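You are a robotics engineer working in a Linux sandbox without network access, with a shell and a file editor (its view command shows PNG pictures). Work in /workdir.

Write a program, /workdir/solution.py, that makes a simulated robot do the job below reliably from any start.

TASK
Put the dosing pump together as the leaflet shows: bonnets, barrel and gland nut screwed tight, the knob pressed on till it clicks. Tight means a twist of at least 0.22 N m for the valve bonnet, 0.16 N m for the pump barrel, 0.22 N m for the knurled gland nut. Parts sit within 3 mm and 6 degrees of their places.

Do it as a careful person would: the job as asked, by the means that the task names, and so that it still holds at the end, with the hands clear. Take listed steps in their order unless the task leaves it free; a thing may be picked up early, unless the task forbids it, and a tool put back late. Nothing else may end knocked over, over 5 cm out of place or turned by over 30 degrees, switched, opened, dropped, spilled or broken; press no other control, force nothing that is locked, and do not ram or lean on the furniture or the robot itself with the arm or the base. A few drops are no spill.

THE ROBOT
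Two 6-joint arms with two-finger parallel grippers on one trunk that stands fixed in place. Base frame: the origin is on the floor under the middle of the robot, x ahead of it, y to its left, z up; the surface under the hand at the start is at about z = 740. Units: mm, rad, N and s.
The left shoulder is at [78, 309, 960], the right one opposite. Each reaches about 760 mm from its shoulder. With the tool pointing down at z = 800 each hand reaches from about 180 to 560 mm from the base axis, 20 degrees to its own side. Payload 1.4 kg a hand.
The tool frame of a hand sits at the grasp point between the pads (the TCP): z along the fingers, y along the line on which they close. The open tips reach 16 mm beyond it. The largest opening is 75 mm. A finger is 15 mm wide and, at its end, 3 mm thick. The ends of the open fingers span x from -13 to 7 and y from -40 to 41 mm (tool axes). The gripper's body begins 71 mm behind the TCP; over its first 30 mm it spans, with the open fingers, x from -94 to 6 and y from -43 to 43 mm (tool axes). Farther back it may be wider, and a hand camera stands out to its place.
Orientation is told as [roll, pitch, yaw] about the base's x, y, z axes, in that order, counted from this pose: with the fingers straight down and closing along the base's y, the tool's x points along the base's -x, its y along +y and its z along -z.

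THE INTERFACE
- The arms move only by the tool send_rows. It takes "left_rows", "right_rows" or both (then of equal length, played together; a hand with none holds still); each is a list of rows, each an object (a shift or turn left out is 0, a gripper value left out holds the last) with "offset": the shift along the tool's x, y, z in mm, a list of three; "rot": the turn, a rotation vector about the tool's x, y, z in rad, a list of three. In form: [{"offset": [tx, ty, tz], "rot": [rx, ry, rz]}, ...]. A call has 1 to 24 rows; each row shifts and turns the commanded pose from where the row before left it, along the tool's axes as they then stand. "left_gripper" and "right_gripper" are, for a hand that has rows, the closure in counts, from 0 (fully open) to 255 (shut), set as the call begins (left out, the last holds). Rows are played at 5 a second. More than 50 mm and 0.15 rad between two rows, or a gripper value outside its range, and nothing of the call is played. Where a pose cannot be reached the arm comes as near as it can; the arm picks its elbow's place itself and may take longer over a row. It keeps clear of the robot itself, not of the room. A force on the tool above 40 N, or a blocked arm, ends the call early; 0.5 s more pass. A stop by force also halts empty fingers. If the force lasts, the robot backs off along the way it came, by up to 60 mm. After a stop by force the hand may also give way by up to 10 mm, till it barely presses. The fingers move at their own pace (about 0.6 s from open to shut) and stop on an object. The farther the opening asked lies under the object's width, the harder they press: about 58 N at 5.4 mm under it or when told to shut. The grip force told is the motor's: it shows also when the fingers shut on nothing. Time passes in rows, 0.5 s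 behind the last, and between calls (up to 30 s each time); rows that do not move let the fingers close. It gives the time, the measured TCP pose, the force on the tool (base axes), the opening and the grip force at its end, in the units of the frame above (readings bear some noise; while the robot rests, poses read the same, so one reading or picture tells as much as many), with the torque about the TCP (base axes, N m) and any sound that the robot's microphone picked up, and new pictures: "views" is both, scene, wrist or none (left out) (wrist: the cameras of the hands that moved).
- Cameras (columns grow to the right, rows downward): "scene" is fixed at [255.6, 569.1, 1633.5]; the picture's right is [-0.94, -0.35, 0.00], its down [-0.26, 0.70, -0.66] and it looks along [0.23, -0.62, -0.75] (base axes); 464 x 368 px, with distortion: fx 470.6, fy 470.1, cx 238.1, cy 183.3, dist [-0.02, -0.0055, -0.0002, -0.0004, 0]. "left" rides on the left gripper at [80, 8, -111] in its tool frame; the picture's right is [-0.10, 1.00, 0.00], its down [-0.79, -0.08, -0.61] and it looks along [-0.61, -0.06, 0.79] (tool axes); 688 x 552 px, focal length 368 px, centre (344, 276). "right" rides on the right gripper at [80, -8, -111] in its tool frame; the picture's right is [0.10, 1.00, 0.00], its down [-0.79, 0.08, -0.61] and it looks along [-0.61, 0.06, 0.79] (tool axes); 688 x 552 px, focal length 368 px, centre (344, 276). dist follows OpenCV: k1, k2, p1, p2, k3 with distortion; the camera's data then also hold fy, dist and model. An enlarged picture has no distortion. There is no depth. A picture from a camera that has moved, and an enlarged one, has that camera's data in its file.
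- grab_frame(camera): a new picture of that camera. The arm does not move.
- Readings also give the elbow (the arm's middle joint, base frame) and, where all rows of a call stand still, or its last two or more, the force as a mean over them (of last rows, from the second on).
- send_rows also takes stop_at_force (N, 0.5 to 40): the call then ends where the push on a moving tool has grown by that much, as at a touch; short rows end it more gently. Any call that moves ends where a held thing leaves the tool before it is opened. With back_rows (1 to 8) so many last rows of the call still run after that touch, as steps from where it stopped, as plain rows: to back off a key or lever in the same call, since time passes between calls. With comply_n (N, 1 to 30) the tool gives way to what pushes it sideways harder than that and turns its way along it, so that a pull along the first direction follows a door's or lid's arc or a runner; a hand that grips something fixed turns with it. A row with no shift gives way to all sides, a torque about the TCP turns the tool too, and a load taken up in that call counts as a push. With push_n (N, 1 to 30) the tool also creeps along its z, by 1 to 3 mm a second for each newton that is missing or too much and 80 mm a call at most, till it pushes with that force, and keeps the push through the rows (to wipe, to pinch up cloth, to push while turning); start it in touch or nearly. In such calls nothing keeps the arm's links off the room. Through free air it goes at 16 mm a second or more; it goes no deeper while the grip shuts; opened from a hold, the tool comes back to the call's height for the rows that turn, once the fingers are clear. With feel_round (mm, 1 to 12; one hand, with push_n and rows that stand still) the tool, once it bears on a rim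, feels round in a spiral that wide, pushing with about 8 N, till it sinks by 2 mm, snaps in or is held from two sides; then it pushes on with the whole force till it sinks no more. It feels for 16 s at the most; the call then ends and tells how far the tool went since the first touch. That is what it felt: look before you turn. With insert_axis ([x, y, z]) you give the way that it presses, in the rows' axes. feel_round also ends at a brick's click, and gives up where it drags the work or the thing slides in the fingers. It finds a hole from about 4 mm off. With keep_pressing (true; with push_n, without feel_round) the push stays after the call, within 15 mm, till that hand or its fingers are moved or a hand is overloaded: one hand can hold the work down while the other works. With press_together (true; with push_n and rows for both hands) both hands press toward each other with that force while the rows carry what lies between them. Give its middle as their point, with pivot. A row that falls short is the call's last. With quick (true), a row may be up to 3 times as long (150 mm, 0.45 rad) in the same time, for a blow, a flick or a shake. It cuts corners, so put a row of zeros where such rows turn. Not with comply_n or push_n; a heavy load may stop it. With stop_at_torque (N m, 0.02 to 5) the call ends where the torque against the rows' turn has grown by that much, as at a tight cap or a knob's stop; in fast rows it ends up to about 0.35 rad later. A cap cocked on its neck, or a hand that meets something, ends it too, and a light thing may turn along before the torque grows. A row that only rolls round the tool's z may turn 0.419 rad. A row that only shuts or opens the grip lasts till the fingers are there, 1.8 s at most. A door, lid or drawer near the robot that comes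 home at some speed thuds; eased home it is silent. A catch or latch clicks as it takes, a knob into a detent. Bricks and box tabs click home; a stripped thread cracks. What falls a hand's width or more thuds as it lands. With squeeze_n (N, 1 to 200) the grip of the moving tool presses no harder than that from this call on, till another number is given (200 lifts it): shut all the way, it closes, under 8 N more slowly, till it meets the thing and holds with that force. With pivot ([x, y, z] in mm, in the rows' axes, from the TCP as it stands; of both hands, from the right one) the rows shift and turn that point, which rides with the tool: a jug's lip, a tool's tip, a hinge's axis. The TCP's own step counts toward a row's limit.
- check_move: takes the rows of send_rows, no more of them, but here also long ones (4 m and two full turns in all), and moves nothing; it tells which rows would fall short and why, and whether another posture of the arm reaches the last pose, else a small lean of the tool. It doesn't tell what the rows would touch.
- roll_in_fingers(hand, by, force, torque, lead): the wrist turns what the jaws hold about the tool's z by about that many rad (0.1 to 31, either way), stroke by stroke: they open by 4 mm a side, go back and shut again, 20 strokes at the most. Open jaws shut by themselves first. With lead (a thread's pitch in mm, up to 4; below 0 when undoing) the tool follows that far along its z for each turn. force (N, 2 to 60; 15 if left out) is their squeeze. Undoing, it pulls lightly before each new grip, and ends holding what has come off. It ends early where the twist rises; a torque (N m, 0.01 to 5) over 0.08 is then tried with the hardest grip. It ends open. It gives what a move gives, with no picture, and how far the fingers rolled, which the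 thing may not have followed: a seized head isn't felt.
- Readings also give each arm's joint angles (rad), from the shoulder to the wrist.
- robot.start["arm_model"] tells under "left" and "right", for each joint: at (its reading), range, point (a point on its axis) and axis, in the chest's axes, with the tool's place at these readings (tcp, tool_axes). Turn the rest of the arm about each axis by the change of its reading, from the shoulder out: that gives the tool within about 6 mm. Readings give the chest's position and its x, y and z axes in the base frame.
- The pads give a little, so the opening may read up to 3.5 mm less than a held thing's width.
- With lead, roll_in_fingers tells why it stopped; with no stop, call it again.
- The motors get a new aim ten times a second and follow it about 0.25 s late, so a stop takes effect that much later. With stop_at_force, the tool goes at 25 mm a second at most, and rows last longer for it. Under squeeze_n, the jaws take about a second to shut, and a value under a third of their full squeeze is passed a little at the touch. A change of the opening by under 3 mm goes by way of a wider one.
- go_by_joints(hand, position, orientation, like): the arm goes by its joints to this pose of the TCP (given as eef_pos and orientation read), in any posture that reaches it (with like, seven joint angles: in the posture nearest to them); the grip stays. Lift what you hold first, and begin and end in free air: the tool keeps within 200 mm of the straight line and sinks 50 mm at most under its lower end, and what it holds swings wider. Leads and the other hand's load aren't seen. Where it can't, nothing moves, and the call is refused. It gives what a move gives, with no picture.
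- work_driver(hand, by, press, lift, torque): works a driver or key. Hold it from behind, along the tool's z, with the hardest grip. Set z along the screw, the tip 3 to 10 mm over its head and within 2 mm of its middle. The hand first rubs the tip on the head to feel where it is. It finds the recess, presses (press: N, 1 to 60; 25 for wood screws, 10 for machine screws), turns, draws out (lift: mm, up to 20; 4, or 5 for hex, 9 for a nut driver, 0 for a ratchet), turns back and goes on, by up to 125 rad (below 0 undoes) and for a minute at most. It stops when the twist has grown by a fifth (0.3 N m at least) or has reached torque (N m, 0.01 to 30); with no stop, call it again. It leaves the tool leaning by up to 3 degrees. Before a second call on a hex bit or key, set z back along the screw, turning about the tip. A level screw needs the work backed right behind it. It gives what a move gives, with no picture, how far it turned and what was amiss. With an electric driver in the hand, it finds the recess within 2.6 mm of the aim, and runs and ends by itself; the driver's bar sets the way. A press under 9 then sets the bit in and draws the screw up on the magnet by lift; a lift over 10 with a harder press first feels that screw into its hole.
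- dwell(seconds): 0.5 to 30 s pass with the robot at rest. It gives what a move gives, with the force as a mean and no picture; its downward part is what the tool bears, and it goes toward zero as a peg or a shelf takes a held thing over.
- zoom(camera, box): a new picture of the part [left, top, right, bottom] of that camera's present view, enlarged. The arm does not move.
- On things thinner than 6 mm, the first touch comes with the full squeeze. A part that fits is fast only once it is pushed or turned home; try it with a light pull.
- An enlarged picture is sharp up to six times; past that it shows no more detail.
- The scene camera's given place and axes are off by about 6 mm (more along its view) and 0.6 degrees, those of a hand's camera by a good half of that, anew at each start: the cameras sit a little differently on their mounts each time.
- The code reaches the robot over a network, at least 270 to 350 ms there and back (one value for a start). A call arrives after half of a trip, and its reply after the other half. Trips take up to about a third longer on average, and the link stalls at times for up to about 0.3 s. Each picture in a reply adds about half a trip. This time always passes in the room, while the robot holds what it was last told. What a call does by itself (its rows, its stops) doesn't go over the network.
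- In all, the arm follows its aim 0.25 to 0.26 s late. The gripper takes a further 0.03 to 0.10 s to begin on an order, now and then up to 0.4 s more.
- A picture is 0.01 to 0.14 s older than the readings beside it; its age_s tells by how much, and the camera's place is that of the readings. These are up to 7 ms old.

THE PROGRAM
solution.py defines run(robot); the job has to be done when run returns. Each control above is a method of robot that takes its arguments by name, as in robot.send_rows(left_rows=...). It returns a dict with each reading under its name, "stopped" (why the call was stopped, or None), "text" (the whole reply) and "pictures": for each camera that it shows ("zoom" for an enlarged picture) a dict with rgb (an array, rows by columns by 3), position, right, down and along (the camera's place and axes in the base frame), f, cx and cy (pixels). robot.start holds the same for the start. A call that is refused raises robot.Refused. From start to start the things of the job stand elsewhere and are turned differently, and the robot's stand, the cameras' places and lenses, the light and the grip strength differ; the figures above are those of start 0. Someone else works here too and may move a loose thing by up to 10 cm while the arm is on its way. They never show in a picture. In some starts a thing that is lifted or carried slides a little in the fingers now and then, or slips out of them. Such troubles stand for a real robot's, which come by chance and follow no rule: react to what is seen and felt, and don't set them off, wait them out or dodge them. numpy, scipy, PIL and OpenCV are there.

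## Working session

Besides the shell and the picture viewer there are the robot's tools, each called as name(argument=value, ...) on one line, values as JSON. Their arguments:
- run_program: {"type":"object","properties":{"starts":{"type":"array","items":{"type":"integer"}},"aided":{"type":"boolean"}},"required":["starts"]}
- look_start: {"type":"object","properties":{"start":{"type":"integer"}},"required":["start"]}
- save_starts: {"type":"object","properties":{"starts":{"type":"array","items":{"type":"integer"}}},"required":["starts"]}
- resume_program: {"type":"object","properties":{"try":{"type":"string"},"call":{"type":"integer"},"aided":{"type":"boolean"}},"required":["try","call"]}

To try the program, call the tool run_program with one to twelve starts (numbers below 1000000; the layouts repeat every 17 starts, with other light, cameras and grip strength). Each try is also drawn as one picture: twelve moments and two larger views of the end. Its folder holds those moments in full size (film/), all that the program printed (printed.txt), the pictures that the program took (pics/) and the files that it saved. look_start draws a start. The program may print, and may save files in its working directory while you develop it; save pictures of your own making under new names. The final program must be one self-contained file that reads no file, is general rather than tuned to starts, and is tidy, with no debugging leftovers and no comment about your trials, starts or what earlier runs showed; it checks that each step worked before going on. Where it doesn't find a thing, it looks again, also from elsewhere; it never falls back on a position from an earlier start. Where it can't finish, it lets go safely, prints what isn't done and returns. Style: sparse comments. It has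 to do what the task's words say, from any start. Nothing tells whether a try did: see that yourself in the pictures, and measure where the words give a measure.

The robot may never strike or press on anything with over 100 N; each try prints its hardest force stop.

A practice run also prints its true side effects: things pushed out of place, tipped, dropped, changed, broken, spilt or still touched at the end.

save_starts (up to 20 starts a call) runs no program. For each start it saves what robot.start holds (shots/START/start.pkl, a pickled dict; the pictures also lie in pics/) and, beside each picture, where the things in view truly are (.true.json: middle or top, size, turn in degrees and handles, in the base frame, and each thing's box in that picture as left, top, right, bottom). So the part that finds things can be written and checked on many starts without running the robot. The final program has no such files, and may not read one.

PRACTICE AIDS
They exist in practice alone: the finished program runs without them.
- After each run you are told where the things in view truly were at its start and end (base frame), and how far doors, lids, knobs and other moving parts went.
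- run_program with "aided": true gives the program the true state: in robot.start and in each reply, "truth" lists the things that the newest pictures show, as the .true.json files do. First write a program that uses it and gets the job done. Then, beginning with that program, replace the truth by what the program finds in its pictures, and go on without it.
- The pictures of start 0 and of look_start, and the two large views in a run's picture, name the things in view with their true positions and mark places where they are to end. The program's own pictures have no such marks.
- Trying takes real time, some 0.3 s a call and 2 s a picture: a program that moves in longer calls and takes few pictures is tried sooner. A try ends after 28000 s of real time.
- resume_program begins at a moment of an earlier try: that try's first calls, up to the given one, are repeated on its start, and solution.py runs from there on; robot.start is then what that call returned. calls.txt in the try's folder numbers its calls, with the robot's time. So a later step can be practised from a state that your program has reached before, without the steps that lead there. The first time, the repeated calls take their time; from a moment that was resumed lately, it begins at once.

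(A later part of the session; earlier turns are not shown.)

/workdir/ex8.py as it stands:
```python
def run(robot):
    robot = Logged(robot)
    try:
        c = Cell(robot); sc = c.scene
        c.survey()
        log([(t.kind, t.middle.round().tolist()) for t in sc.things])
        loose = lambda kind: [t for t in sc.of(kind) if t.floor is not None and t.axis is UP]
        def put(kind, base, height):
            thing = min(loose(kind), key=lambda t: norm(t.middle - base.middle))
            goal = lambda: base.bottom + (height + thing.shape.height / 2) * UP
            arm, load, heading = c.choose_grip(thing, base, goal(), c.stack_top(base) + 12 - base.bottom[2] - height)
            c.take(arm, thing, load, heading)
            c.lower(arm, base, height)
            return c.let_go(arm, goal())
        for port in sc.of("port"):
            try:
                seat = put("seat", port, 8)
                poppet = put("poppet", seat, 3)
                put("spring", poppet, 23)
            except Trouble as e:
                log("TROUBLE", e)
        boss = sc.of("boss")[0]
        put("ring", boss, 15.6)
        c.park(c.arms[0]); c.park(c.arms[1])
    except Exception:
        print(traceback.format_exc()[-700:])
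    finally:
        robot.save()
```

run_program(starts=[5,10])

```text
start 5: the program ran to its end; ended at 356 s after 82 calls; force stops 0; side effects: none; picture: runs/013_start5/film.png
truly, at the start (base frame, mm): valve seat middle [388.0, 175.0, 748.0], turned -176.0 degrees; poppet middle [642.0, 262.0, 755.0], turned 171.0 degrees; valve spring middle [501.0, 495.0, 748.0], turned 136.0 degrees; valve seat middle [353.0, 256.0, 748.0], turned -85.0 degrees; poppet middle [409.0, 104.0, 755.0], turned 44.0 degrees; valve spring middle [619.0, 216.0, 748.0], turned -110.0 degrees; seal ring middle [609.0, 94.0, 744.0], turned -166.0 degrees; piston middle [658.0, -99.0, 792.0], turned -110.0 degrees; guide bush middle [341.0, -132.0, 748.0], turned -4.0 degrees; valve bonnet middle [395.0, 389.0, 775.0], turned -81.0 degrees; valve bonnet middle [400.0, 496.0, 775.0], turned -45.0 degrees; pump barrel middle [607.0, -296.0, 780.0], turned -71.0 degrees; knurled gland nut middle [506.0, -109.0, 752.0], turned -96.0 degrees; rod knob middle [360.0, -61.0, 751.0], turned -131.0 degrees
truly, at the end (base frame, mm): valve seat middle [486.0, 178.0, 796.0], turned -173.0 degrees; poppet middle [485.0, 23.0, 806.0], turned 141.0 degrees; valve spring middle [484.0, 24.0, 822.0], turned 19.0 degrees; valve seat middle [485.0, 23.0, 796.0], turned -60.0 degrees; poppet middle [486.0, 178.0, 806.0], turned 59.0 degrees; valve spring middle [487.0, 179.0, 822.0], turned -113.0 degrees; seal ring middle [609.0, 94.0, 744.0], turned -166.0 degrees; piston middle [658.0, -99.0, 792.0], turned -110.0 degrees; guide bush middle [341.0, -132.0, 748.0], turned -4.0 degrees; valve bonnet middle [395.0, 389.0, 775.0], turned -81.0 degrees; valve bonnet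 middle [400.0, 496.0, 775.0], turned -45.0 degrees; pump barrel middle [607.0, -296.0, 780.0], turned -71.0 degrees; knurled gland nut middle [506.0, -109.0, 752.0], turned -96.0 degrees; rod knob middle [360.0, -61.0, 751.0], turned -131.0 degrees; leaflet middle [814.0, 154.0, 873.0], turned -88.0 degrees
Traceback (most recent call last):
  File "solution.py", line 1525, in run
    put("ring", boss, 15.6)
    ~~~^^^^^^^^^^^^^^^^^^^^
  File "solution.py", line 1513, in put
    arm, load, heading = c.choose_grip(thing, base, goal(), c.stack_top(base) + 12 - base.bottom[2] - height)
                         ~~~~~~~~~~~~~^^^^^^^^^^^^^^^^^^^^^^^^^^^^^^^^^^^^^^^^^^^^^^^^^^^^^^^^^^^^^^^^^^^^^^^
  File "solution.py", line 1397, in choose_grip
    raise Trouble(f"the {thing.kind} can't be reached")
<run_path>.Trouble: the ring can't be reached

start 10: the program ran to its end; ended at 326 s after 74 calls; force stops 0; side effects: none; picture: runs/013_start10/film.png
truly, at the start (base frame, mm): valve seat middle [325.0, -59.0, 748.0], turned 170.0 degrees; poppet middle [541.0, -82.0, 755.0], turned 12.0 degrees; valve spring middle [587.0, -7.0, 748.0], turned 113.0 degrees; valve seat middle [360.0, -131.0, 748.0], turned -45.0 degrees; poppet middle [395.0, 8.0, 755.0], turned -46.0 degrees; valve spring middle [477.0, 339.0, 748.0], turned 171.0 degrees; seal ring middle [626.0, -205.0, 744.0], turned 143.0 degrees; piston middle [336.0, -373.0, 792.0], turned 168.0 degrees; guide bush middle [570.0, -278.0, 748.0], turned 99.0 degrees; valve bonnet middle [615.0, 124.0, 775.0], turned 120.0 degrees; valve bonnet middle [429.0, -277.0, 775.0], turned 44.0 degrees; pump barrel middle [600.0, -109.0, 780.0], turned 14.0 degrees; knurled gland nut middle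 [561.0, -447.0, 752.0], turned -111.0 degrees; rod knob middle [355.0, -246.0, 751.0], turned 146.0 degrees
truly, at the end (base frame, mm): valve seat middle [486.0, 28.0, 796.0], turned -169.0 degrees; poppet middle [484.0, -129.0, 806.0], turned 34.0 degrees; valve spring middle [587.0, -7.0, 748.0], turned 113.0 degrees; valve seat middle [484.0, -129.0, 796.0], turned -33.0 degrees; poppet middle [486.0, 28.0, 806.0], turned -38.0 degrees; valve spring middle [485.0, 29.0, 822.0], turned 47.0 degrees; seal ring middle [626.0, -205.0, 744.0], turned 143.0 degrees; piston middle [336.0, -373.0, 792.0], turned 168.0 degrees; guide bush middle [570.0, -278.0, 748.0], turned 99.0 degrees; valve bonnet middle [615.0, 124.0, 775.0], turned 120.0 degrees; valve bonnet middle [429.0, -277.0, 775.0], turned 44.0 degrees; pump barrel middle [600.0, -109.0, 780.0], turned 14.0 degrees; knurled gland nut middle [561.0, -447.0, 752.0], turned -111.0 degrees; rod knob middle [355.0, -246.0, 751.0], turned 146.0 degrees; leaflet middle [797.0, 23.0, 873.0], turned -92.0 degrees
Traceback (most recent call last):
  File "solution.py", line 1521, in run
    put("spring", poppet, 23)
    ~~~^^^^^^^^^^^^^^^^^^^^^^
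  File "solution.py", line 1511, in put
    thing = min(loose(kind), key=lambda t: norm(t.middle - base.middle))
ValueError: min() iterable argument is empty
```

```bash
cd /workdir; ls; wc -l src/*.py ex8.py; cat build.sh
```

```text
__pycache__
an1.py
an2.py
an3.py
an4.py
an5.py
an6.py
an7.py
an8.py
build.sh
bundle.py
dt.py
dt2.py
ex1.py
ex2.py
ex3.py
ex4.py
ex5.py
ex6.py
ex7.py
ex8.py
ex9.py
fb.py
fit1.py
fit2.py
fit3.py
fitlib.py
jt.py
lay.py
lib.py
mont.py
pics
pv.py
rect.py
runs
shapes0.py
shapes1.py
shots
solution.py
src
start0
sv.py
t5.py
t_kin.py
t_reach.py
v
z1.py
z2.py
z3.py
z4.py
z5.py
z6.py
z7.py
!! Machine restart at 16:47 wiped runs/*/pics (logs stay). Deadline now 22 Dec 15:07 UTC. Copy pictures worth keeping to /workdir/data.
src/shapes.py (Shape/Coil/SHAPES), src/vision.py (View, candidates, fit_fingers, mask_fingers); lib.py = offline loader (exec's src modules). Finger tip x +-5.8, z 15, 2.9 thick; FINGER sections in vision.py.
Use q=ik(reading) (more precise than joint readings). Nominal mount [80.3,+-8,-111].
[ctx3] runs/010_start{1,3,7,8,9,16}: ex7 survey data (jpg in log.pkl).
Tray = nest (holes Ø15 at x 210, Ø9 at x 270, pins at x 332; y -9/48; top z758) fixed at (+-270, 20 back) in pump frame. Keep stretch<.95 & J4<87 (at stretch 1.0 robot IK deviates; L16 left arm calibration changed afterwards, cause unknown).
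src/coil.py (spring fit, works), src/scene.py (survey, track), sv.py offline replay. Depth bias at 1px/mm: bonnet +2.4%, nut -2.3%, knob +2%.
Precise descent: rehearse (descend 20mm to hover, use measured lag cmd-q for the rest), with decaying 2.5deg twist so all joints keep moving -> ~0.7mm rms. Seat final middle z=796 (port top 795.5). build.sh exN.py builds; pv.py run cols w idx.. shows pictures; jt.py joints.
  148 src/arm.py
   59 src/coil.py
   40 src/dev.py
   41 src/ex0.py
  188 src/job.py
  125 src/kin.py
  123 src/plan.py
  272 src/scene.py
  112 src/shapes.py
  256 src/vision.py
  179 src/world.py
   28 ex8.py
 1571 total
#!/bin/bash
cd /workdir; cat src/{kin,shapes,vision,coil,world,scene,arm,plan,job,dev}.py $1 > solution.py; python -m py_compile solution.py
```

```bash
cd /workdir; cat src/kin.py src/shapes.py
```

```text
from collections import namedtuple

import numpy as np
import cv2
from scipy.linalg import block_diag
from scipy.spatial.transform import Rotation

DOWN = np.diag([-1.0, 1.0, -1.0])
UP = np.array([0.0, 0.0, 1.0])
JOINTS = [0, 1, 3, 4, 5, 6]
TABLE = 740.0
rad = np.radians
norm = np.linalg.norm


def unit(v):
    return v / norm(v, axis=-1, keepdims=True)


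def skew(v):
    return np.cross(np.eye(3), np.asarray(v, float)[..., None, :])


def rot(v):
    K, angle = skew(v), norm(v, axis=-1)[..., None, None]
    return np.eye(3) + np.sinc(angle / np.pi) * K + .5 * np.sinc(angle / 2 / np.pi) ** 2 * K @ K


def rotvec(R):
    return Rotation.from_matrix(R).as_rotvec()


def pose(R, p):
    T = np.zeros(np.broadcast_shapes(np.shape(R)[:-2], np.shape(p)[:-1]) + (4, 4))
    T[..., :3, :3], T[..., :3, 3], T[..., 3, 3] = R, p, 1
    return T


def shifted(T, by):
    return pose(T[..., :3, :3], T[..., :3, 3] + by)


def twisted(T, twist):
    return pose(rot(twist[..., 3:]) @ T[..., :3, :3], T[..., :3, 3] + twist[..., :3])


def inv(T):
    return pose(T[:3, :3].T, -T[:3, :3].T @ T[:3, 3])


def apply(T, P):
    P = np.asarray(P, float)
    return P @ np.swapaxes(T[..., :3, :3], -1, -2) + (T[..., :3, 3] if P.ndim == 1 else T[..., None, :3, 3])


def attitude(heading, lean):
    """Tool axes with level jaws; the hand camera looks toward the heading, the fingers lean that way."""
    return rot(np.multiply.outer(heading, UP)) @ rot(np.multiply.outer(lean, [0, -1, 0])) @ DOWN


class Chain:
    def __init__(self, model, chest):
        pick = lambda key: np.array(model[key], float)[JOINTS]
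        self.at, self.range = pick("at"), pick("range")
        self.point, self.axis = pick("point") + chest, unit(pick("axis"))
        self.home = pose(nearest_rotation(np.array(model["tool_axes"], float).T), np.array(model["tcp"]) + chest)
        p, a = self.point, self.axis
        self.base = p[0, :2]
        out = np.cross(a[1], UP)
        self.azimuth = np.arctan2(out[1], out[0])
        z = self.home[:3, 2]
        wrist = p[4] + a[4] * ((p[3] - p[4]) @ a[4])
        flat = np.array([[(x - p[0]) @ out, x[2]] for x in (p[1], p[2], p[3], wrist)])
        self.shoulder = flat[0]
        links = np.diff(flat, axis=0)
        self.length = norm(links, axis=1)
        self.wrist = apply(inv(self.home), wrist)
        self.signs = np.array([a[0, 2], 1, 1, 1, np.sign(a[4] @ np.cross(a[1], z)), np.sign(a[5] @ z)])
        self.zero = np.zeros(6)
        self.zero = self.at - self.ik(self.home)[0]

    def fk(self, q, frames=False):
        """The tool's pose for one posture or a stack of them; with frames, also each joint's point and axis."""
        T, points, axes = np.broadcast_to(np.eye(4), q.shape[:-1] + (4, 4)), [], []
        for p, a, d in zip(self.point, self.axis, np.moveaxis(q - self.at, -1, 0)):
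            points.append(T[..., :3, :3] @ p + T[..., :3, 3])
            axes.append(T[..., :3, :3] @ a)
            R = rot(np.multiply.outer(d, a))
            T = T @ pose(R, p - R @ p)
        return (T @ self.home, np.stack(points, -2), np.stack(axes, -2)) if frames else T @ self.home

    def ik(self, T):
        """Joint angles for one pose or a stack of them, and the stretch of the elbow (1 is straight)."""
        R, p = T[..., :3, :3], T[..., :3, 3]
        w = p + R @ self.wrist
        d = w[..., :2] - self.base
        az = np.arctan2(d[..., 1], d[..., 0])
        out = np.stack([np.cos(az), np.sin(az), 0 * az], -1)
        side = np.cross(UP, out)
        z = R[..., 2]
        a4 = np.arctan2((z * out).sum(-1), z[..., 2]) % (2 * np.pi)
        swing = -np.arcsin(np.clip((z * side).sum(-1), -1, 1))
        l2, l3, l4 = self.length
        r = norm(d, axis=-1) - self.shoulder[0] - l4 * np.sin(a4)
        h = w[..., 2] - self.shoulder[1] - l4 * np.cos(a4)
        span = np.hypot(r, h)
        bend = np.arccos(np.clip((span ** 2 - l2 ** 2 - l3 ** 2) / (2 * l2 * l3), -1, 1))
        a2 = np.arctan2(r, h) - np.arctan2(l3 * np.sin(bend), l2 + l3 * np.cos(bend))
        hinge = unit(np.cross(side, z))
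        roll = np.arctan2(-(hinge * R[..., 1]).sum(-1), (hinge * R[..., 0]).sum(-1))
        q = np.stack([az, a2, bend, a4 - a2 - bend, swing, roll], -1) * self.signs + self.zero
        return q, span / (l2 + l3)


def nearest_rotation(M):
    u, _, vt = np.linalg.svd(M)
    return u @ vt


def read_pose(reply, hand):
    return pose(Rotation.from_euler("xyz", reply[hand + "_orientation"]).as_matrix() @ DOWN, reply[hand + "_eef_pos"])


def camera_pose(picture):
    return pose(nearest_rotation(np.array([picture[k] for k in ("right", "down", "along")]).T), picture["position"])


# Outlines of the round parts: radius, height, strength of the rim there, strength of the wall that follows.
PROFILES = {
    "seat": [(4.5, 0, .5, 0), (5.5, 0, .5, 0), (7, 2.5, .5, 1), (7, 8, 0, 0), (14, 8, 1, 1), (14, 16.45, 1, 0),
             (13.5, 17, 0, 0), (6.15, 17, 1, 0), (4.5, 15, .7, 0)],
    "poppet": [(0, 0, 0, 0), (2.8, 0, .3, 0), (3.9, 1.7, .5, 1), (3.9, 14, 0, 0), (9.5, 14, 1, 1), (9.5, 23, 1, 0),
               (4, 23, .3, 1), (4, 28, .3, 1), (2.6, 30, .5, 0), (0, 30, 0, 0)],
    "spring": [(5.3, 0, 0, 0), (6.9, 0, 0, 0), (6.9, 16, 0, 0), (5.3, 16, 0, 0)],
    "ring": [(13.65, 1.2, .5, 0), (15, 0, 0, 0), (19.5, .5, 1, 1), (19.5, 7.55, 1, 0), (19, 8, 0, 0), (15, 8, .5, 0),
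             (13.65, 6.75, 1, 0)],
    "bush": [(6.65, 0, .5, 0), (14, 0, 0, 0), (15.8, 1.8, .5, 1), (15.8, 7, 0, 0), (19, 7, 1, 1), (19, 15, 1, 0),
             (6.65, 15, 1, 0)],
    "knob": [(0, 0, 0, 0), (13, 1, 1, 1), (13, 19, 1, 1), (11, 22, 1, 0), (0, 22, 0, 0)],
    "nut": [(20, 0, .5, 0), (25, 1.3, .3, .3), (25, 23.5, .5, 0), (23.5, 25, 1, 0), (8.77, 25, 1, 0),
            (8.77, 22.1, .5, 0), (20, 22, 0, 0)],
    "barrel": [(16.5, 0, 0, 0), (25.3, .2, .3, .3), (25.3, 20.8, .4, 0), (20, 24.8, 1, .5), (20, 66, .7, 0),
               (19, 68, 0, 0), (20, 70, .5, 0), (19, 72, 0, 0), (20, 74, .5, 0), (19, 76, 0, 0), (20, 78, .7, 0),
               (18.6, 80, 0, 0), (17.8, 80, 1, 0), (16.5, 77.9, 1, 0)],
    "bonnet": [(17, 0, .3, 0), (21, 0, .3, .3), (20.7, 23, .4, 0), (15, 25.7, 1, .5), (15, 49.4, 1, 0),
               (13.45, 51.5, .7, 0), (6.2, 51.5, .3, .3), (7, 60, 0, .3), (7.1, 64.8, .3, 1), (6.15, 69.5, 1, 0),
               (4.05, 69.5, 1, 0), (4, 40, 0, 0)],
    "piston": [(0, 0, 0, 0), (15, 0, 0, 0), (16, 2, 1, 1), (16, 8, 1, 1), (16, 11, 1, 1), (16, 19.2, 1, 0),
               (15.5, 20, 0, 0), (6, 20, 0, .7), (6, 103.2, .5, 0), (4.5, 105, .5, 0), (0, 105, 0, 0)],
    "port": [(7.6, 0, 0, 0), (14.5, 0, 0, 0), (16, 2, .5, 0), (14.5, 4, 0, 0), (16, 6, .7, 0), (14.5, 8, 0, 0),
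             (16, 10, .7, 0), (14.5, 12, 0, 0), (16, 14, 1, 0), (14.6, 16, 1, 0), (9.2, 16, 1, 0), (7.6, 14.35, 1, 0)],
    "boss": [(5, 0, 0, 0), (18.5, 0, 0, 0), (20, 2, .5, 0), (18.5, 4, 0, 0), (20, 6, .7, 0), (18.5, 8, 0, 0),
             (20, 10, .7, 0), (18.5, 12, 0, 0), (20, 14, 1, 0), (18.6, 16, .5, 0), (13, 15.6, .3, .5), (13, 19.5, 1, 0),
             (11.35, 21.5, 1, 0), (4.97, 21.5, 1, 0)],
}
PAINT = {"seat": "white", "bush": "white", "piston": "white", "poppet": "red", "ring": "yellow", "knob": "black",
         "spring": "sparkle"}


class Shape:
    """A part that is round about its z axis, and what it shows to an eye in its x-z plane."""
    GRID = 0.1

    def __init__(self, kind):
        self.kind, self.paint = kind, PAINT.get(kind, "grey")
        self.profile = np.array(PROFILES[kind], float)
        self.radius, self.height = self.profile[:, :2].max(0)
        self.size = np.hypot(self.radius, self.height / 2)
        solid = np.zeros((int(self.height / self.GRID) + 3, int(self.radius / self.GRID) + 3), np.uint8)
        corners = np.round((self.profile[:, :2] / self.GRID + [0, 1]) * 16).astype(np.int32)
        self.solid = cv2.erode(cv2.fillPoly(solid, [corners], 1, shift=4), np.ones((3, 3))) > 0
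        self.aspects, self.hull = {}, cv2.convexHull(np.float32(np.r_[self.profile[:, :2], [[0, 0], [0, self.height]]]))[:, 0]
        padded = np.uint8(np.pad(solid, ((200, 200), (0, 200))) == 0)
        self.gaps = (cv2.distanceTransform(padded, cv2.DIST_L2, 5) - cv2.distanceTransform(1 - padded, cv2.DIST_L2, 5)) * self.GRID

    def distance(self, r, z):
        cell = np.stack([z / self.GRID + 201, r / self.GRID])
        last = np.reshape(self.gaps.shape, (2,) + (1,) * r.ndim) - 1
        near = np.clip(cell, 0, last)
        return self.gaps[tuple((near + .5).astype(int))] + np.hypot(*(cell - near)) * self.GRID

    def inside(self, P):
        r = np.minimum(np.hypot(P[..., 0], P[..., 1]) / self.GRID + .5, self.solid.shape[1] - 1)
        z = np.clip(P[..., 2] / self.GRID + 1.5, 0, self.solid.shape[0] - 1)
        return self.solid[z.astype(int), r.astype(int)]

    def edges(self, eye):
        rows = []
        for (r, z, rim, wall), (r1, z1, _, _) in zip(self.profile, np.roll(self.profile, -1, 0)):
            if rim:
                a = np.linspace(0, 2 * np.pi, int(max(12, 5 * r)), endpoint=False)
                c, s, one = np.cos(a), np.sin(a), np.ones(len(a))
                rows.append(np.c_[r * c, r * s, z * one, -s, c, 0 * one, rim * one])
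            c = (r + (r1 - r) / (z1 - z) * (eye[2] - z)) / eye[0] if wall else 1
            if abs(c) < 1:
                n = int(max(2, abs(z1 - z) / 1.25))
                t = (np.arange(n)[:, None] + .5) / n
                for s in np.sqrt(1 - c * c) * np.array([1, -1]):
                    a, b = np.array([r * c, r * s, z]), np.array([r1 * c, r1 * s, z1])
                    rows.append(np.c_[a + t * (b - a), np.tile(np.r_[unit(b - a), wall], (n, 1))])
        E = np.vstack(rows)
        steps = np.r_[np.geomspace(.3, 5, 12), np.arange(6, 100.)]
        return E[~self.inside(E[:, None, :3] + steps[:, None] * unit(eye - E[:, :3])[:, None]).any(1)]

    def aspect(self, step):
        """Edges (place, direction, strength), points on the face and points just beside it, from 3 * step degrees."""
        if step not in self.aspects:
            a = np.radians(np.clip(3 * step, .5, 179.5))
            toward, middle = np.array([np.sin(a), 0, np.cos(a)]), np.array([0, 0, self.height / 2])
            eye = middle + 220 * toward
            cell = np.sqrt(self.radius * self.size) / 6
            u = np.arange(-self.size * 1.3 - 6, self.size * 1.3 + 6, cell)
            plane = middle + u[:, None, None] * np.cross([0, 1, 0], toward) + u[None, :, None] * [0, 1, 0]
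            rays = plane[:, :, None] + unit(plane - eye)[:, :, None] * np.arange(-self.size * 1.2, self.size * 1.2, .7)[:, None]
            hit = self.inside(rays)
            first = np.take_along_axis(rays, hit.argmax(2)[..., None, None], 2)[:, :, 0]
            hit = hit.any(2)
            gap = cv2.distanceTransform(np.uint8(~hit), cv2.DIST_L2, 3) * cell
            face = first[hit]
            if self.kind == "piston":
                face = face[face[:, 2] < 21]
            if self.paint == "grey":
                ends = ~self.inside(face + [0, 0, 2 * np.sign(toward[2])])
                face = face[ends] if ends.sum() > 5 else face
            self.aspects[step] = self.edges(eye), face, plane[(gap > 2.5) & (gap < 2.5 + 1.5 * cell)]
        return self.aspects[step]


class Coil(Shape):
    def edges(self, eye):
        a = np.linspace(0, 2 * np.pi, 30, endpoint=False)
        c, s, one = np.cos(a), np.sin(a), np.ones(len(a))
        E = np.vstack([np.c_[6.1 * c, 6.1 * s, z * one, -s, c, 0 * one, one] for z in np.linspace(.8, 15.2, 7)])
        return E[(E[:, 0] > -1.5) | (np.abs(E[:, 2] - (15.2 if eye[2] > 8 else .8)) < .1)]


SHAPES = {kind: (Coil if kind == "spring" else Shape)(kind) for kind in PROFILES}
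```

```bash
cd /workdir; cat src/vision.py src/coil.py
```

```text
def sample(image, uv):
    flat = np.float32(uv).reshape(-1, 2)
    flat = np.resize(flat, (-(-len(flat) // 1024), 1024, 2))
    out = cv2.remap(image, flat, None, cv2.INTER_LINEAR, borderMode=cv2.BORDER_REPLICATE)
    return out.reshape(-1, *image.shape[2:])[:uv.size // 2].reshape(uv.shape[:-1] + image.shape[2:])


def ramp(x, low, high):
    return np.clip((x - low) / (high - low), 0, 1)


def thin(points, count):
    return points[np.linspace(0, len(points) - 1, min(count, len(points))).astype(int)]


def facing(middle, axis):
    """Axes of a round part with its x turned to the camera, and the step of the angle it is seen from."""
    toward = -unit(middle)
    cos = (toward * axis).sum(-1)
    x = unit(toward - cos[..., None] * axis + 1e-9)
    axes = np.stack([x, np.cross(axis, x), axis + 0 * x], -1)
    return axes, np.round(np.degrees(np.arccos(np.clip(cos, -1, 1))) / 3).astype(int)


Sight = namedtuple("Sight", "shape middle axis covariance score")


class View:
    """A picture from a hand camera; all places are in the camera's own frame."""

    def __init__(self, rgb, f, centre, free, table):
        self.rgb, self.f, self.centre, self.table = np.float32(rgb), f, centre, np.float32(table)
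        self.free = np.pad(free[2:-2, 2:-2], 2)
        self.smooth = cv2.GaussianBlur(self.rgb, (0, 0), 0.7)
        self.maps, self.smaller = {}, {}

    def pixel(self, P):
        return P[..., :2] / np.maximum(P[..., 2:], 1) * self.f + self.centre

    def ray(self, uv):
        d = (uv - self.centre) / self.f
        return np.concatenate([d, np.ones_like(d[..., :1])], -1)

    def shows(self, uv):
        h, w = self.free.shape
        i = np.clip(uv + .5, 0, [w - 1, h - 1]).astype(int)
        return self.free[i[..., 1], i[..., 0]] > 0

    def hide(self, shape, middle, axis):
        """Leave out what a held part covers."""
        x, a = unit(np.cross(axis, middle)), np.arange(24)[:, None] * np.pi / 12
        circle = np.cos(a) * x + np.sin(a) * np.cross(axis, x)
        rims = [self.pixel(middle + (z - shape.height / 2) * axis + (r + 1.5) * circle) for r, z in shape.profile[:, :2]]
        for pair in zip(rims, rims[1:] + rims):
            cv2.fillConvexPoly(self.free, cv2.convexHull(np.int32(np.vstack(pair))), 0)
        self.smaller = {}

    def reduced(self, distance, density):
        """The picture scaled down to about so many pixels per mm at that distance."""
        k = int(max(1, round(self.f / distance / density)))
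        if k > 1 and k not in self.smaller:
            h, w = (n // k for n in self.free.shape)
            rgb = cv2.resize(self.rgb[:h * k, :w * k], (w, h), interpolation=cv2.INTER_AREA)
            free = self.free[k // 2:h * k:k, k // 2:w * k:k]
            self.smaller[k] = View(rgb, self.f / k, (self.centre + .5) / k - .5, free, self.table)
        return self.smaller.get(k, self)

    def map(self, name):
        if not self.maps:
            gx, gy = (cv2.Sobel(self.smooth, -1, k, 1 - k, scale=1 / 8) for k in (1, 0))
            light = (self.smooth.mean(2) + 30) ** 2
            xx, xy, yy = ((a * b).sum(2) / light for a, b in ((gx, gx), (gx, gy), (gy, gy)))
            power = [np.sqrt(np.maximum(xx * np.cos(a) ** 2 + xy * np.sin(2 * a) + yy * np.sin(a) ** 2, 0))
                     for a in np.float32(np.arange(8) * np.pi / 8)]
            lines = [np.maximum(power[k] - 1.5 * power[k - 4], 0) for k in range(8)]
            lines = np.array([cv2.GaussianBlur(cv2.dilate(g / (g + .04), np.ones((3, 3))), (0, 0), 1) for g in lines])
            r, g, b = np.moveaxis(self.smooth / self.table * np.float32([.58, .78, 1]), 2, 0)
            blue, top = (b - r) / (b + r + .15), np.maximum(np.maximum(r, g), b)
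            grey = ramp(blue, .15, .08) * ramp(blue, -.22, -.12)
            warm, green = ramp(blue, -.15, -.3), (g - b) / np.maximum(r - b, .05)
            rough = np.sqrt(xx + yy)
            self.maps = {"lines": lines - .7 * lines.mean(0), "white": grey * ramp(top, .6, 1),
                         "grey": grey * ramp(top, .3, .5), "black": ramp(top, .36, .2),
                         "red": warm * ramp(green, .45, .3), "yellow": warm * ramp(green, .45, .6),
                         "table": ramp(blue, .1, .17) * ramp(top, .25, .4) * ramp(rough, .12, .05),
                         "sparkle": cv2.GaussianBlur(ramp(rough, .05, .25), (0, 0), .8)}
        return self.maps[name]

    def scores(self, shape, middles, axis, count, coarse=False):
        """How well the edges, the colour and the colour just outside match with the part's middle at each place."""
        axes, steps = facing(middles, axis)
        steps = steps // 2 * 2
        out = np.zeros((len(middles), 3))
        lines, paint = self.map("lines"), self.map(shape.paint)
        for step in np.unique(steps):
            pick = steps == step
            E, face, halo = shape.aspect(step)
            turn = np.float32(axes[pick].transpose(1, 0, 2))
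            middle = np.float32(middles[pick].T[..., None])

            def pixels(P):
                X, Y, Z = turn @ np.float32(P - [0, 0, shape.height / 2]).T + middle
                k = np.float32(self.f) / np.maximum(Z, 1)
                return X * k + np.float32(self.centre[0]), Y * k + np.float32(self.centre[1])

            def cells(u, v):
                h, w = self.free.shape
                i = np.clip(v + .5, 0, h - 1).astype(np.int32) * w + np.clip(u + .5, 0, w - 1).astype(np.int32)
                return i, self.free.ravel()[i]

            E = thin(E[E[:, 6] >= .5 * coarse], count)
            (u, v), (u1, v1) = pixels(E[:, :3]), pixels(E[:, :3] + E[:, 3:6])
            way = (np.arctan2(v1 - v, u1 - u) * (8 / np.pi) + 12.5).astype(np.int32) & 7
            i, seen = cells(u, v)
            weight = np.float32(E[:, 6])
            total = np.maximum(seen @ weight, .8 * weight.sum())
            out[pick, 0] = lines.ravel()[way * self.free.size + i] * seen @ weight / total
            for k, P in ((1, thin(face, count // 2)), (2, thin(halo, count // 3))):
                i, seen = cells(*pixels(P))
                out[pick, k] = (paint.ravel()[i] * seen).sum(1) / np.maximum(seen.sum(1), .7 * len(P))
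        return out

    def nearest_edges(self, uv, normal, reach):
        steps = np.arange(-reach - 1, reach + 1.1, .5)
        line = uv[:, None] + steps[:, None] * normal[:, None]
        along = (normal[:, ::-1] * [1, -1])[:, None]
        colour = sum(sample(self.smooth, line + k * along) for k in (-1.2, 0, 1.2)) / 3
        slope = norm(colour[:, 2:] - colour[:, :-2], axis=-1)
        a, b, c, steps = slope[:, :-2], slope[:, 1:-1], slope[:, 2:], steps[2:-2]
        strength = b / (b + .06 * (colour[:, 2:-2].mean(-1) + 30)) * ((b >= a) & (b > c))
        best = np.arange(len(uv)), (strength * np.exp(-.5 * (steps / (.6 * reach)) ** 2)).argmax(1)
        a, b, c = a[best], b[best], c[best]
        return steps[best[1]] + np.clip(.25 * (a - c) / np.minimum(a - 2 * b + c, -1e-9), -.5, .5), strength[best]

    def pull(self, P, D, weight, about, reach, clear=True):
        """Normal equations for the shift and the turn about a point that lay these edge points on the picture's."""
        uv = self.pixel(P)
        normal = unit(self.pixel(P + .01 * D) - uv + 1e-12)[:, ::-1] * [1, -1]
        seen = self.shows(uv) * weight * clear
        miss, strength = self.nearest_edges(uv, normal, reach)
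        G = self.f / P[:, 2:] * np.c_[normal, -(normal * P[:, :2]).sum(1) / P[:, 2]]
        score = (seen * strength * np.exp(-.5 * miss ** 2)).sum() / max(seen.sum(), .35 * weight.sum())
        return np.c_[G, np.cross(P - about, G)], miss, seen * strength, score

    def refine(self, shape, middle, axis, slack, tilt=0.05, depth=0.05, clear=None):
        """Fit a part within `slack` mm of the place given; `clear` tells which points about its middle aren't hidden."""
        start = np.r_[middle, axis]
        ray, distance = unit(middle), norm(middle)
        prior = np.zeros((6, 6))
        prior[:3, :3] = np.eye(3) / 30 ** 2 + np.outer(ray, ray) / (depth * distance) ** 2
        prior[3:, 3:] = np.eye(3) / tilt ** 2
        first, step = max(2.5, slack * self.f / distance), None
        for reach in np.r_[np.geomspace(first, 2, 3 + int(first > 5)), 2, 2]:
            before, (axes, step) = step, facing(middle, axis)
            E = shape.aspect(int(step))[0]
            P = (E[:, :3] - [0, 0, shape.height / 2]) @ axes.T
            if step != before:
                seen = True if clear is None else clear(P)
            J, miss, weight, score = self.pull(P + middle, E[:, 3:6] @ axes.T, E[:, 6], middle, reach, seen)
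            J[:, 3:] = np.cross(J[:, 3:], axis)
            x, H = robust_step(J, miss, weight, reach, prior, np.r_[middle, axis] - start)
            middle, axis = middle + x[:3], unit(axis + x[3:])
        ray, distance = unit(middle), norm(middle)
        floor = np.diag([.12 ** 2] * 3 + [.006 ** 2] * 3) * 1.0
        floor[:3, :3] += np.outer(ray, ray) * distance ** 2 * (.005 ** 2 + (.2 * distance / self.f / shape.radius) ** 2)
        return Sight(shape, middle, axis, np.linalg.inv(H) + floor, score)


def robust_step(J, miss, weight, reach, prior, drift):
    x = np.zeros(J.shape[1])
    for _ in range(3):
        w = weight / (1 + ((miss - J @ x) / (.3 * reach)) ** 2) * min(1, 40 / max(weight.sum(), 1)) / .35 ** 2
        H = J.T @ (J * w[:, None]) + prior
        x = np.linalg.solve(H, J.T @ (w * miss) - prior @ drift)
    return x, H


def peaks(places, values, spacing, count, least):
    values, out = values.copy(), []
    while len(out) < count and len(values) and values.max() > least:
        out.append(values.argmax())
        values[norm(places - places[out[-1]], axis=1) < spacing] = -np.inf
    return out


def merit(shape, scores):
    edges, paint, halo = np.moveaxis(scores, -1, 0)
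    if shape.paint == "sparkle":
        return .3 * edges + paint - halo
    return edges + .3 * paint - (0 if shape.paint == "grey" else .3 * halo)


def candidates(view, shape, up, drop, axis, count, region):
    """Likely places, within a region, for the middle of a part that lies `drop` below the camera."""
    h, w = view.free.shape
    uv = np.stack(np.meshgrid(np.arange(3, w - 3, 2), np.arange(3, h - 3, 2)), -1).reshape(-1, 2)
    width = int(shape.size * view.f / drop) * 2 + 1
    likely = cv2.blur(view.map(shape.paint), (width, width)) > (.04 if shape.kind == "piston" else .12)
    uv = uv[(likely & (view.free > 0))[uv[:, 1], uv[:, 0]]]
    rays = view.ray(uv)
    middles = rays * (drop / np.maximum(-rays @ up, 1e-3))[:, None]
    middles = middles[region(middles)]
    if len(middles) > 1500:
        rough = merit(shape, view.scores(shape, middles, axis, 20, coarse=True))
        middles = middles[np.argsort(-rough)[:1500]]
    rough = merit(shape, view.scores(shape, middles, axis, 90))
    return [(rough[i], middles[i]) for i in peaks(middles, rough, shape.radius, count, .2)]


# Sections of a finger: tool z, near and far tool x, thickness.
FINGER = np.array([(15, 6, -6, 3), (0, 7, -18, 4.6), (-20, 7, -34, 8), (-36, 7, -46, 14.5), (-52, 8, -60, 24),
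                   (-70, 8, -70, 24)])


def finger_edges(width):
    near, far = np.array([5.8, 0, 14.9]), np.array([-5.85, 0, 14.9])
    lines = [(near + [0, 2.9, 0], [7, 4.55, 0], 20), (near, near + [0, 2.9, 0], 4), (near, far, 12),
             (far, [-25.6, 0, -10], 30)]
    E = np.vstack([np.c_[np.linspace(a, b, n + 4)[2:-2] + [0, width / 2, 0], np.tile(unit(np.subtract(b, a)), (n, 1))]
                   for a, b, n in lines])
    E = np.vstack([E, E * [1, -1, 1, 1, -1, 1]])
    return E[:, :3], E[:, 3:]


def mask_fingers(view, tool, width, margin):
    """Mark the gripper in the view; `tool` is the tool's pose in the camera's frame."""
    hulls = [[(x, y, z) for x in (8, -60) for y in (-70, 70) for z in (-62, -75)]]
    for side in (1, -1):
        for pair in zip(FINGER, FINGER[1:]):
            hulls.append([(x, side * (width / 2 + y), z) for z, *xs, thick in pair for x in xs for y in (0, thick)])
    mask = np.zeros_like(view.free)
    for hull in hulls:
        cv2.fillConvexPoly(mask, cv2.convexHull(np.int32(view.pixel(apply(tool, hull)))), 1)
    mask[int(max(0, view.pixel(apply(tool, [8, 0, -62]))[1])):] = 1
    grow = int(margin * view.f / 140) * 2 + 1
    return 1 - cv2.dilate(mask, np.ones((grow, grow)))


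def fit_fingers(view, tool, width):
    """The tool's pose in the camera's frame, as the open fingers show it; and how well they matched."""
    P, D = finger_edges(width)
    small = view.reduced(140, 1.5)
    grid = np.arange(-9, 9.1, .6)
    shifts = np.stack(np.meshgrid(grid, grid, np.arange(-12, 13, 3.)), -1).reshape(-1, 1, 3)
    Q, way = apply(tool, P), small.pixel(apply(tool, P + D)) - small.pixel(apply(tool, P))
    way = np.round(np.arctan2(way[:, 1], way[:, 0]) * 8 / np.pi + 4).astype(int) % 8
    i = np.clip(small.pixel(Q + shifts) + .5, 0, np.array(small.free.shape[::-1]) - 1).astype(int)
    x = np.r_[shifts[small.map("lines")[way, i[..., 1], i[..., 0]].mean(1).argmax(), 0], 0, 0, 0]
    prior = np.diag(1 / np.r_[3, 3, 5, [.006] * 3] ** 2)
    for reach in (8, 5, 3, 2, 2):
        T = pose(rot(x[3:]), x[:3]) @ tool
        J, miss, weight, score = view.pull(apply(T, P), D @ T[:3, :3].T, np.ones(len(P)), x[:3], reach)
        x = x + robust_step(J, miss, weight, reach, prior, x)[0]
    return pose(rot(x[3:]), x[:3]) @ tool, score


COIL_TURNS = np.linspace(0, 6, 1200)
COIL_RISE = np.interp(COIL_TURNS, [0, 1, 5, 6], [-7.15, -5.45, 5.45, 7.15])
DENSITY, HALF = 4, 48


def wire_bands(image):
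    bands = cv2.GaussianBlur(image, (0, 0), .9) - cv2.GaussianBlur(image, (0, 0), 3)
    return bands / np.sqrt(cv2.GaussianBlur(bands ** 2, (0, 0), 5) + .04 ** 2)


def draw_coil(axis, phase, distance, scale):
    """The spring's wire as it shows straight ahead, light along its middle and dark at its sides."""
    x = unit(np.cross([1e-3, 1e-4, 1], axis))
    a = (2 * np.pi * COIL_TURNS + phase)[:, None]
    P = 6.15 * (np.cos(a) * x + np.sin(a) * np.cross(axis, x)) + COIL_RISE[:, None] * axis
    uv = P[:, :2] / (1 + P[:, 2:] / distance)
    across, t = unit(np.gradient(uv, axis=0) + 1e-9)[:, ::-1] * [1, -1], np.linspace(-1, 1, 11)
    order = np.argsort(-P[:, 2])
    i = np.int32(np.clip((uv[order, None] + .95 * t[:, None] * across[order, None]) * DENSITY * scale + HALF + .5, 0, 2 * HALF))
    image = np.full((2 * HALF + 1,) * 2, .3, np.float32)
    image[i[..., 1], i[..., 0]] = 1 - t ** 2
    return wire_bands(image * .6)


def fit_coil(view, middle, axes, slack, clear=None):
    """Match the spring's wire near a place, starting from each of these axes."""
    distance, ray = norm(middle), unit(middle)
    R = rot(unit(np.cross(UP, ray) + 1e-12) * np.arccos(ray[2]))
    n = HALF + int(slack * DENSITY) + 2
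    grid = np.stack(np.meshgrid(*[np.arange(-n, n + 1) / DENSITY] * 2), -1) @ R[:, :2].T + middle
    view = view.reduced(middle[2], 1.3 * DENSITY)
    uv = view.pixel(grid)
    seen = np.float32(view.shows(uv) if clear is None else view.shows(uv) & clear(grid))
    patch = wire_bands(sample(np.sqrt(view.rgb[..., 0] / 255), uv)) * cv2.erode(seen, np.ones((5, 5)))

    def match(axis, phase, scale, low, high):
        drawn = draw_coil(axis, phase, distance, scale)
        window = (slice(low[1], high[1] + 2 * HALF + 1), slice(low[0], high[0] + 2 * HALF + 1))
        shown = np.maximum(cv2.matchTemplate(seen[window], drawn ** 2, cv2.TM_CCORR) / (drawn ** 2).sum(), .6)
        fit = cv2.matchTemplate(patch[window], drawn, cv2.TM_CCORR) / (drawn ** 2).sum() / np.sqrt(shown)
        return fit.max(), low + cv2.minMaxLoc(fit)[3]

    last = np.full(2, 2 * (n - HALF))
    starts = [(*match(axis, phase, 1, last * 0, last), axis, phase, 1)
              for axis in np.reshape(axes, (-1, 3)) @ R for phase in np.arange(8) * np.pi / 4]
    fits = []
    for best in sorted(starts, key=lambda s: -s[0])[:4]:
        for step in (.16, .08, .08, .04, .04, .02):
            for change in np.vstack([np.eye(5), -np.eye(5)]) * step:
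                _, at, axis, phase, scale = best
                trial = unit(axis + change[:3]), phase + 4 * change[3], scale + .3 * change[4]
                best = max(best, (*match(*trial, np.maximum(at - 3, 0), np.minimum(at + 3, last)), *trial), key=lambda s: s[0])
        fits.append(best)
    score, at, axis, _, scale = max(fits, key=lambda s: s[0])
    middle = (middle + R[:, :2] @ (at - last / 2) / DENSITY) / scale
    covariance = block_diag(np.eye(3) * .35 ** 2 + np.outer(ray, ray) * (.03 * distance) ** 2, np.eye(3) * .06 ** 2)
    return Sight(SHAPES["spring"], middle, R @ axis, covariance, score)
```

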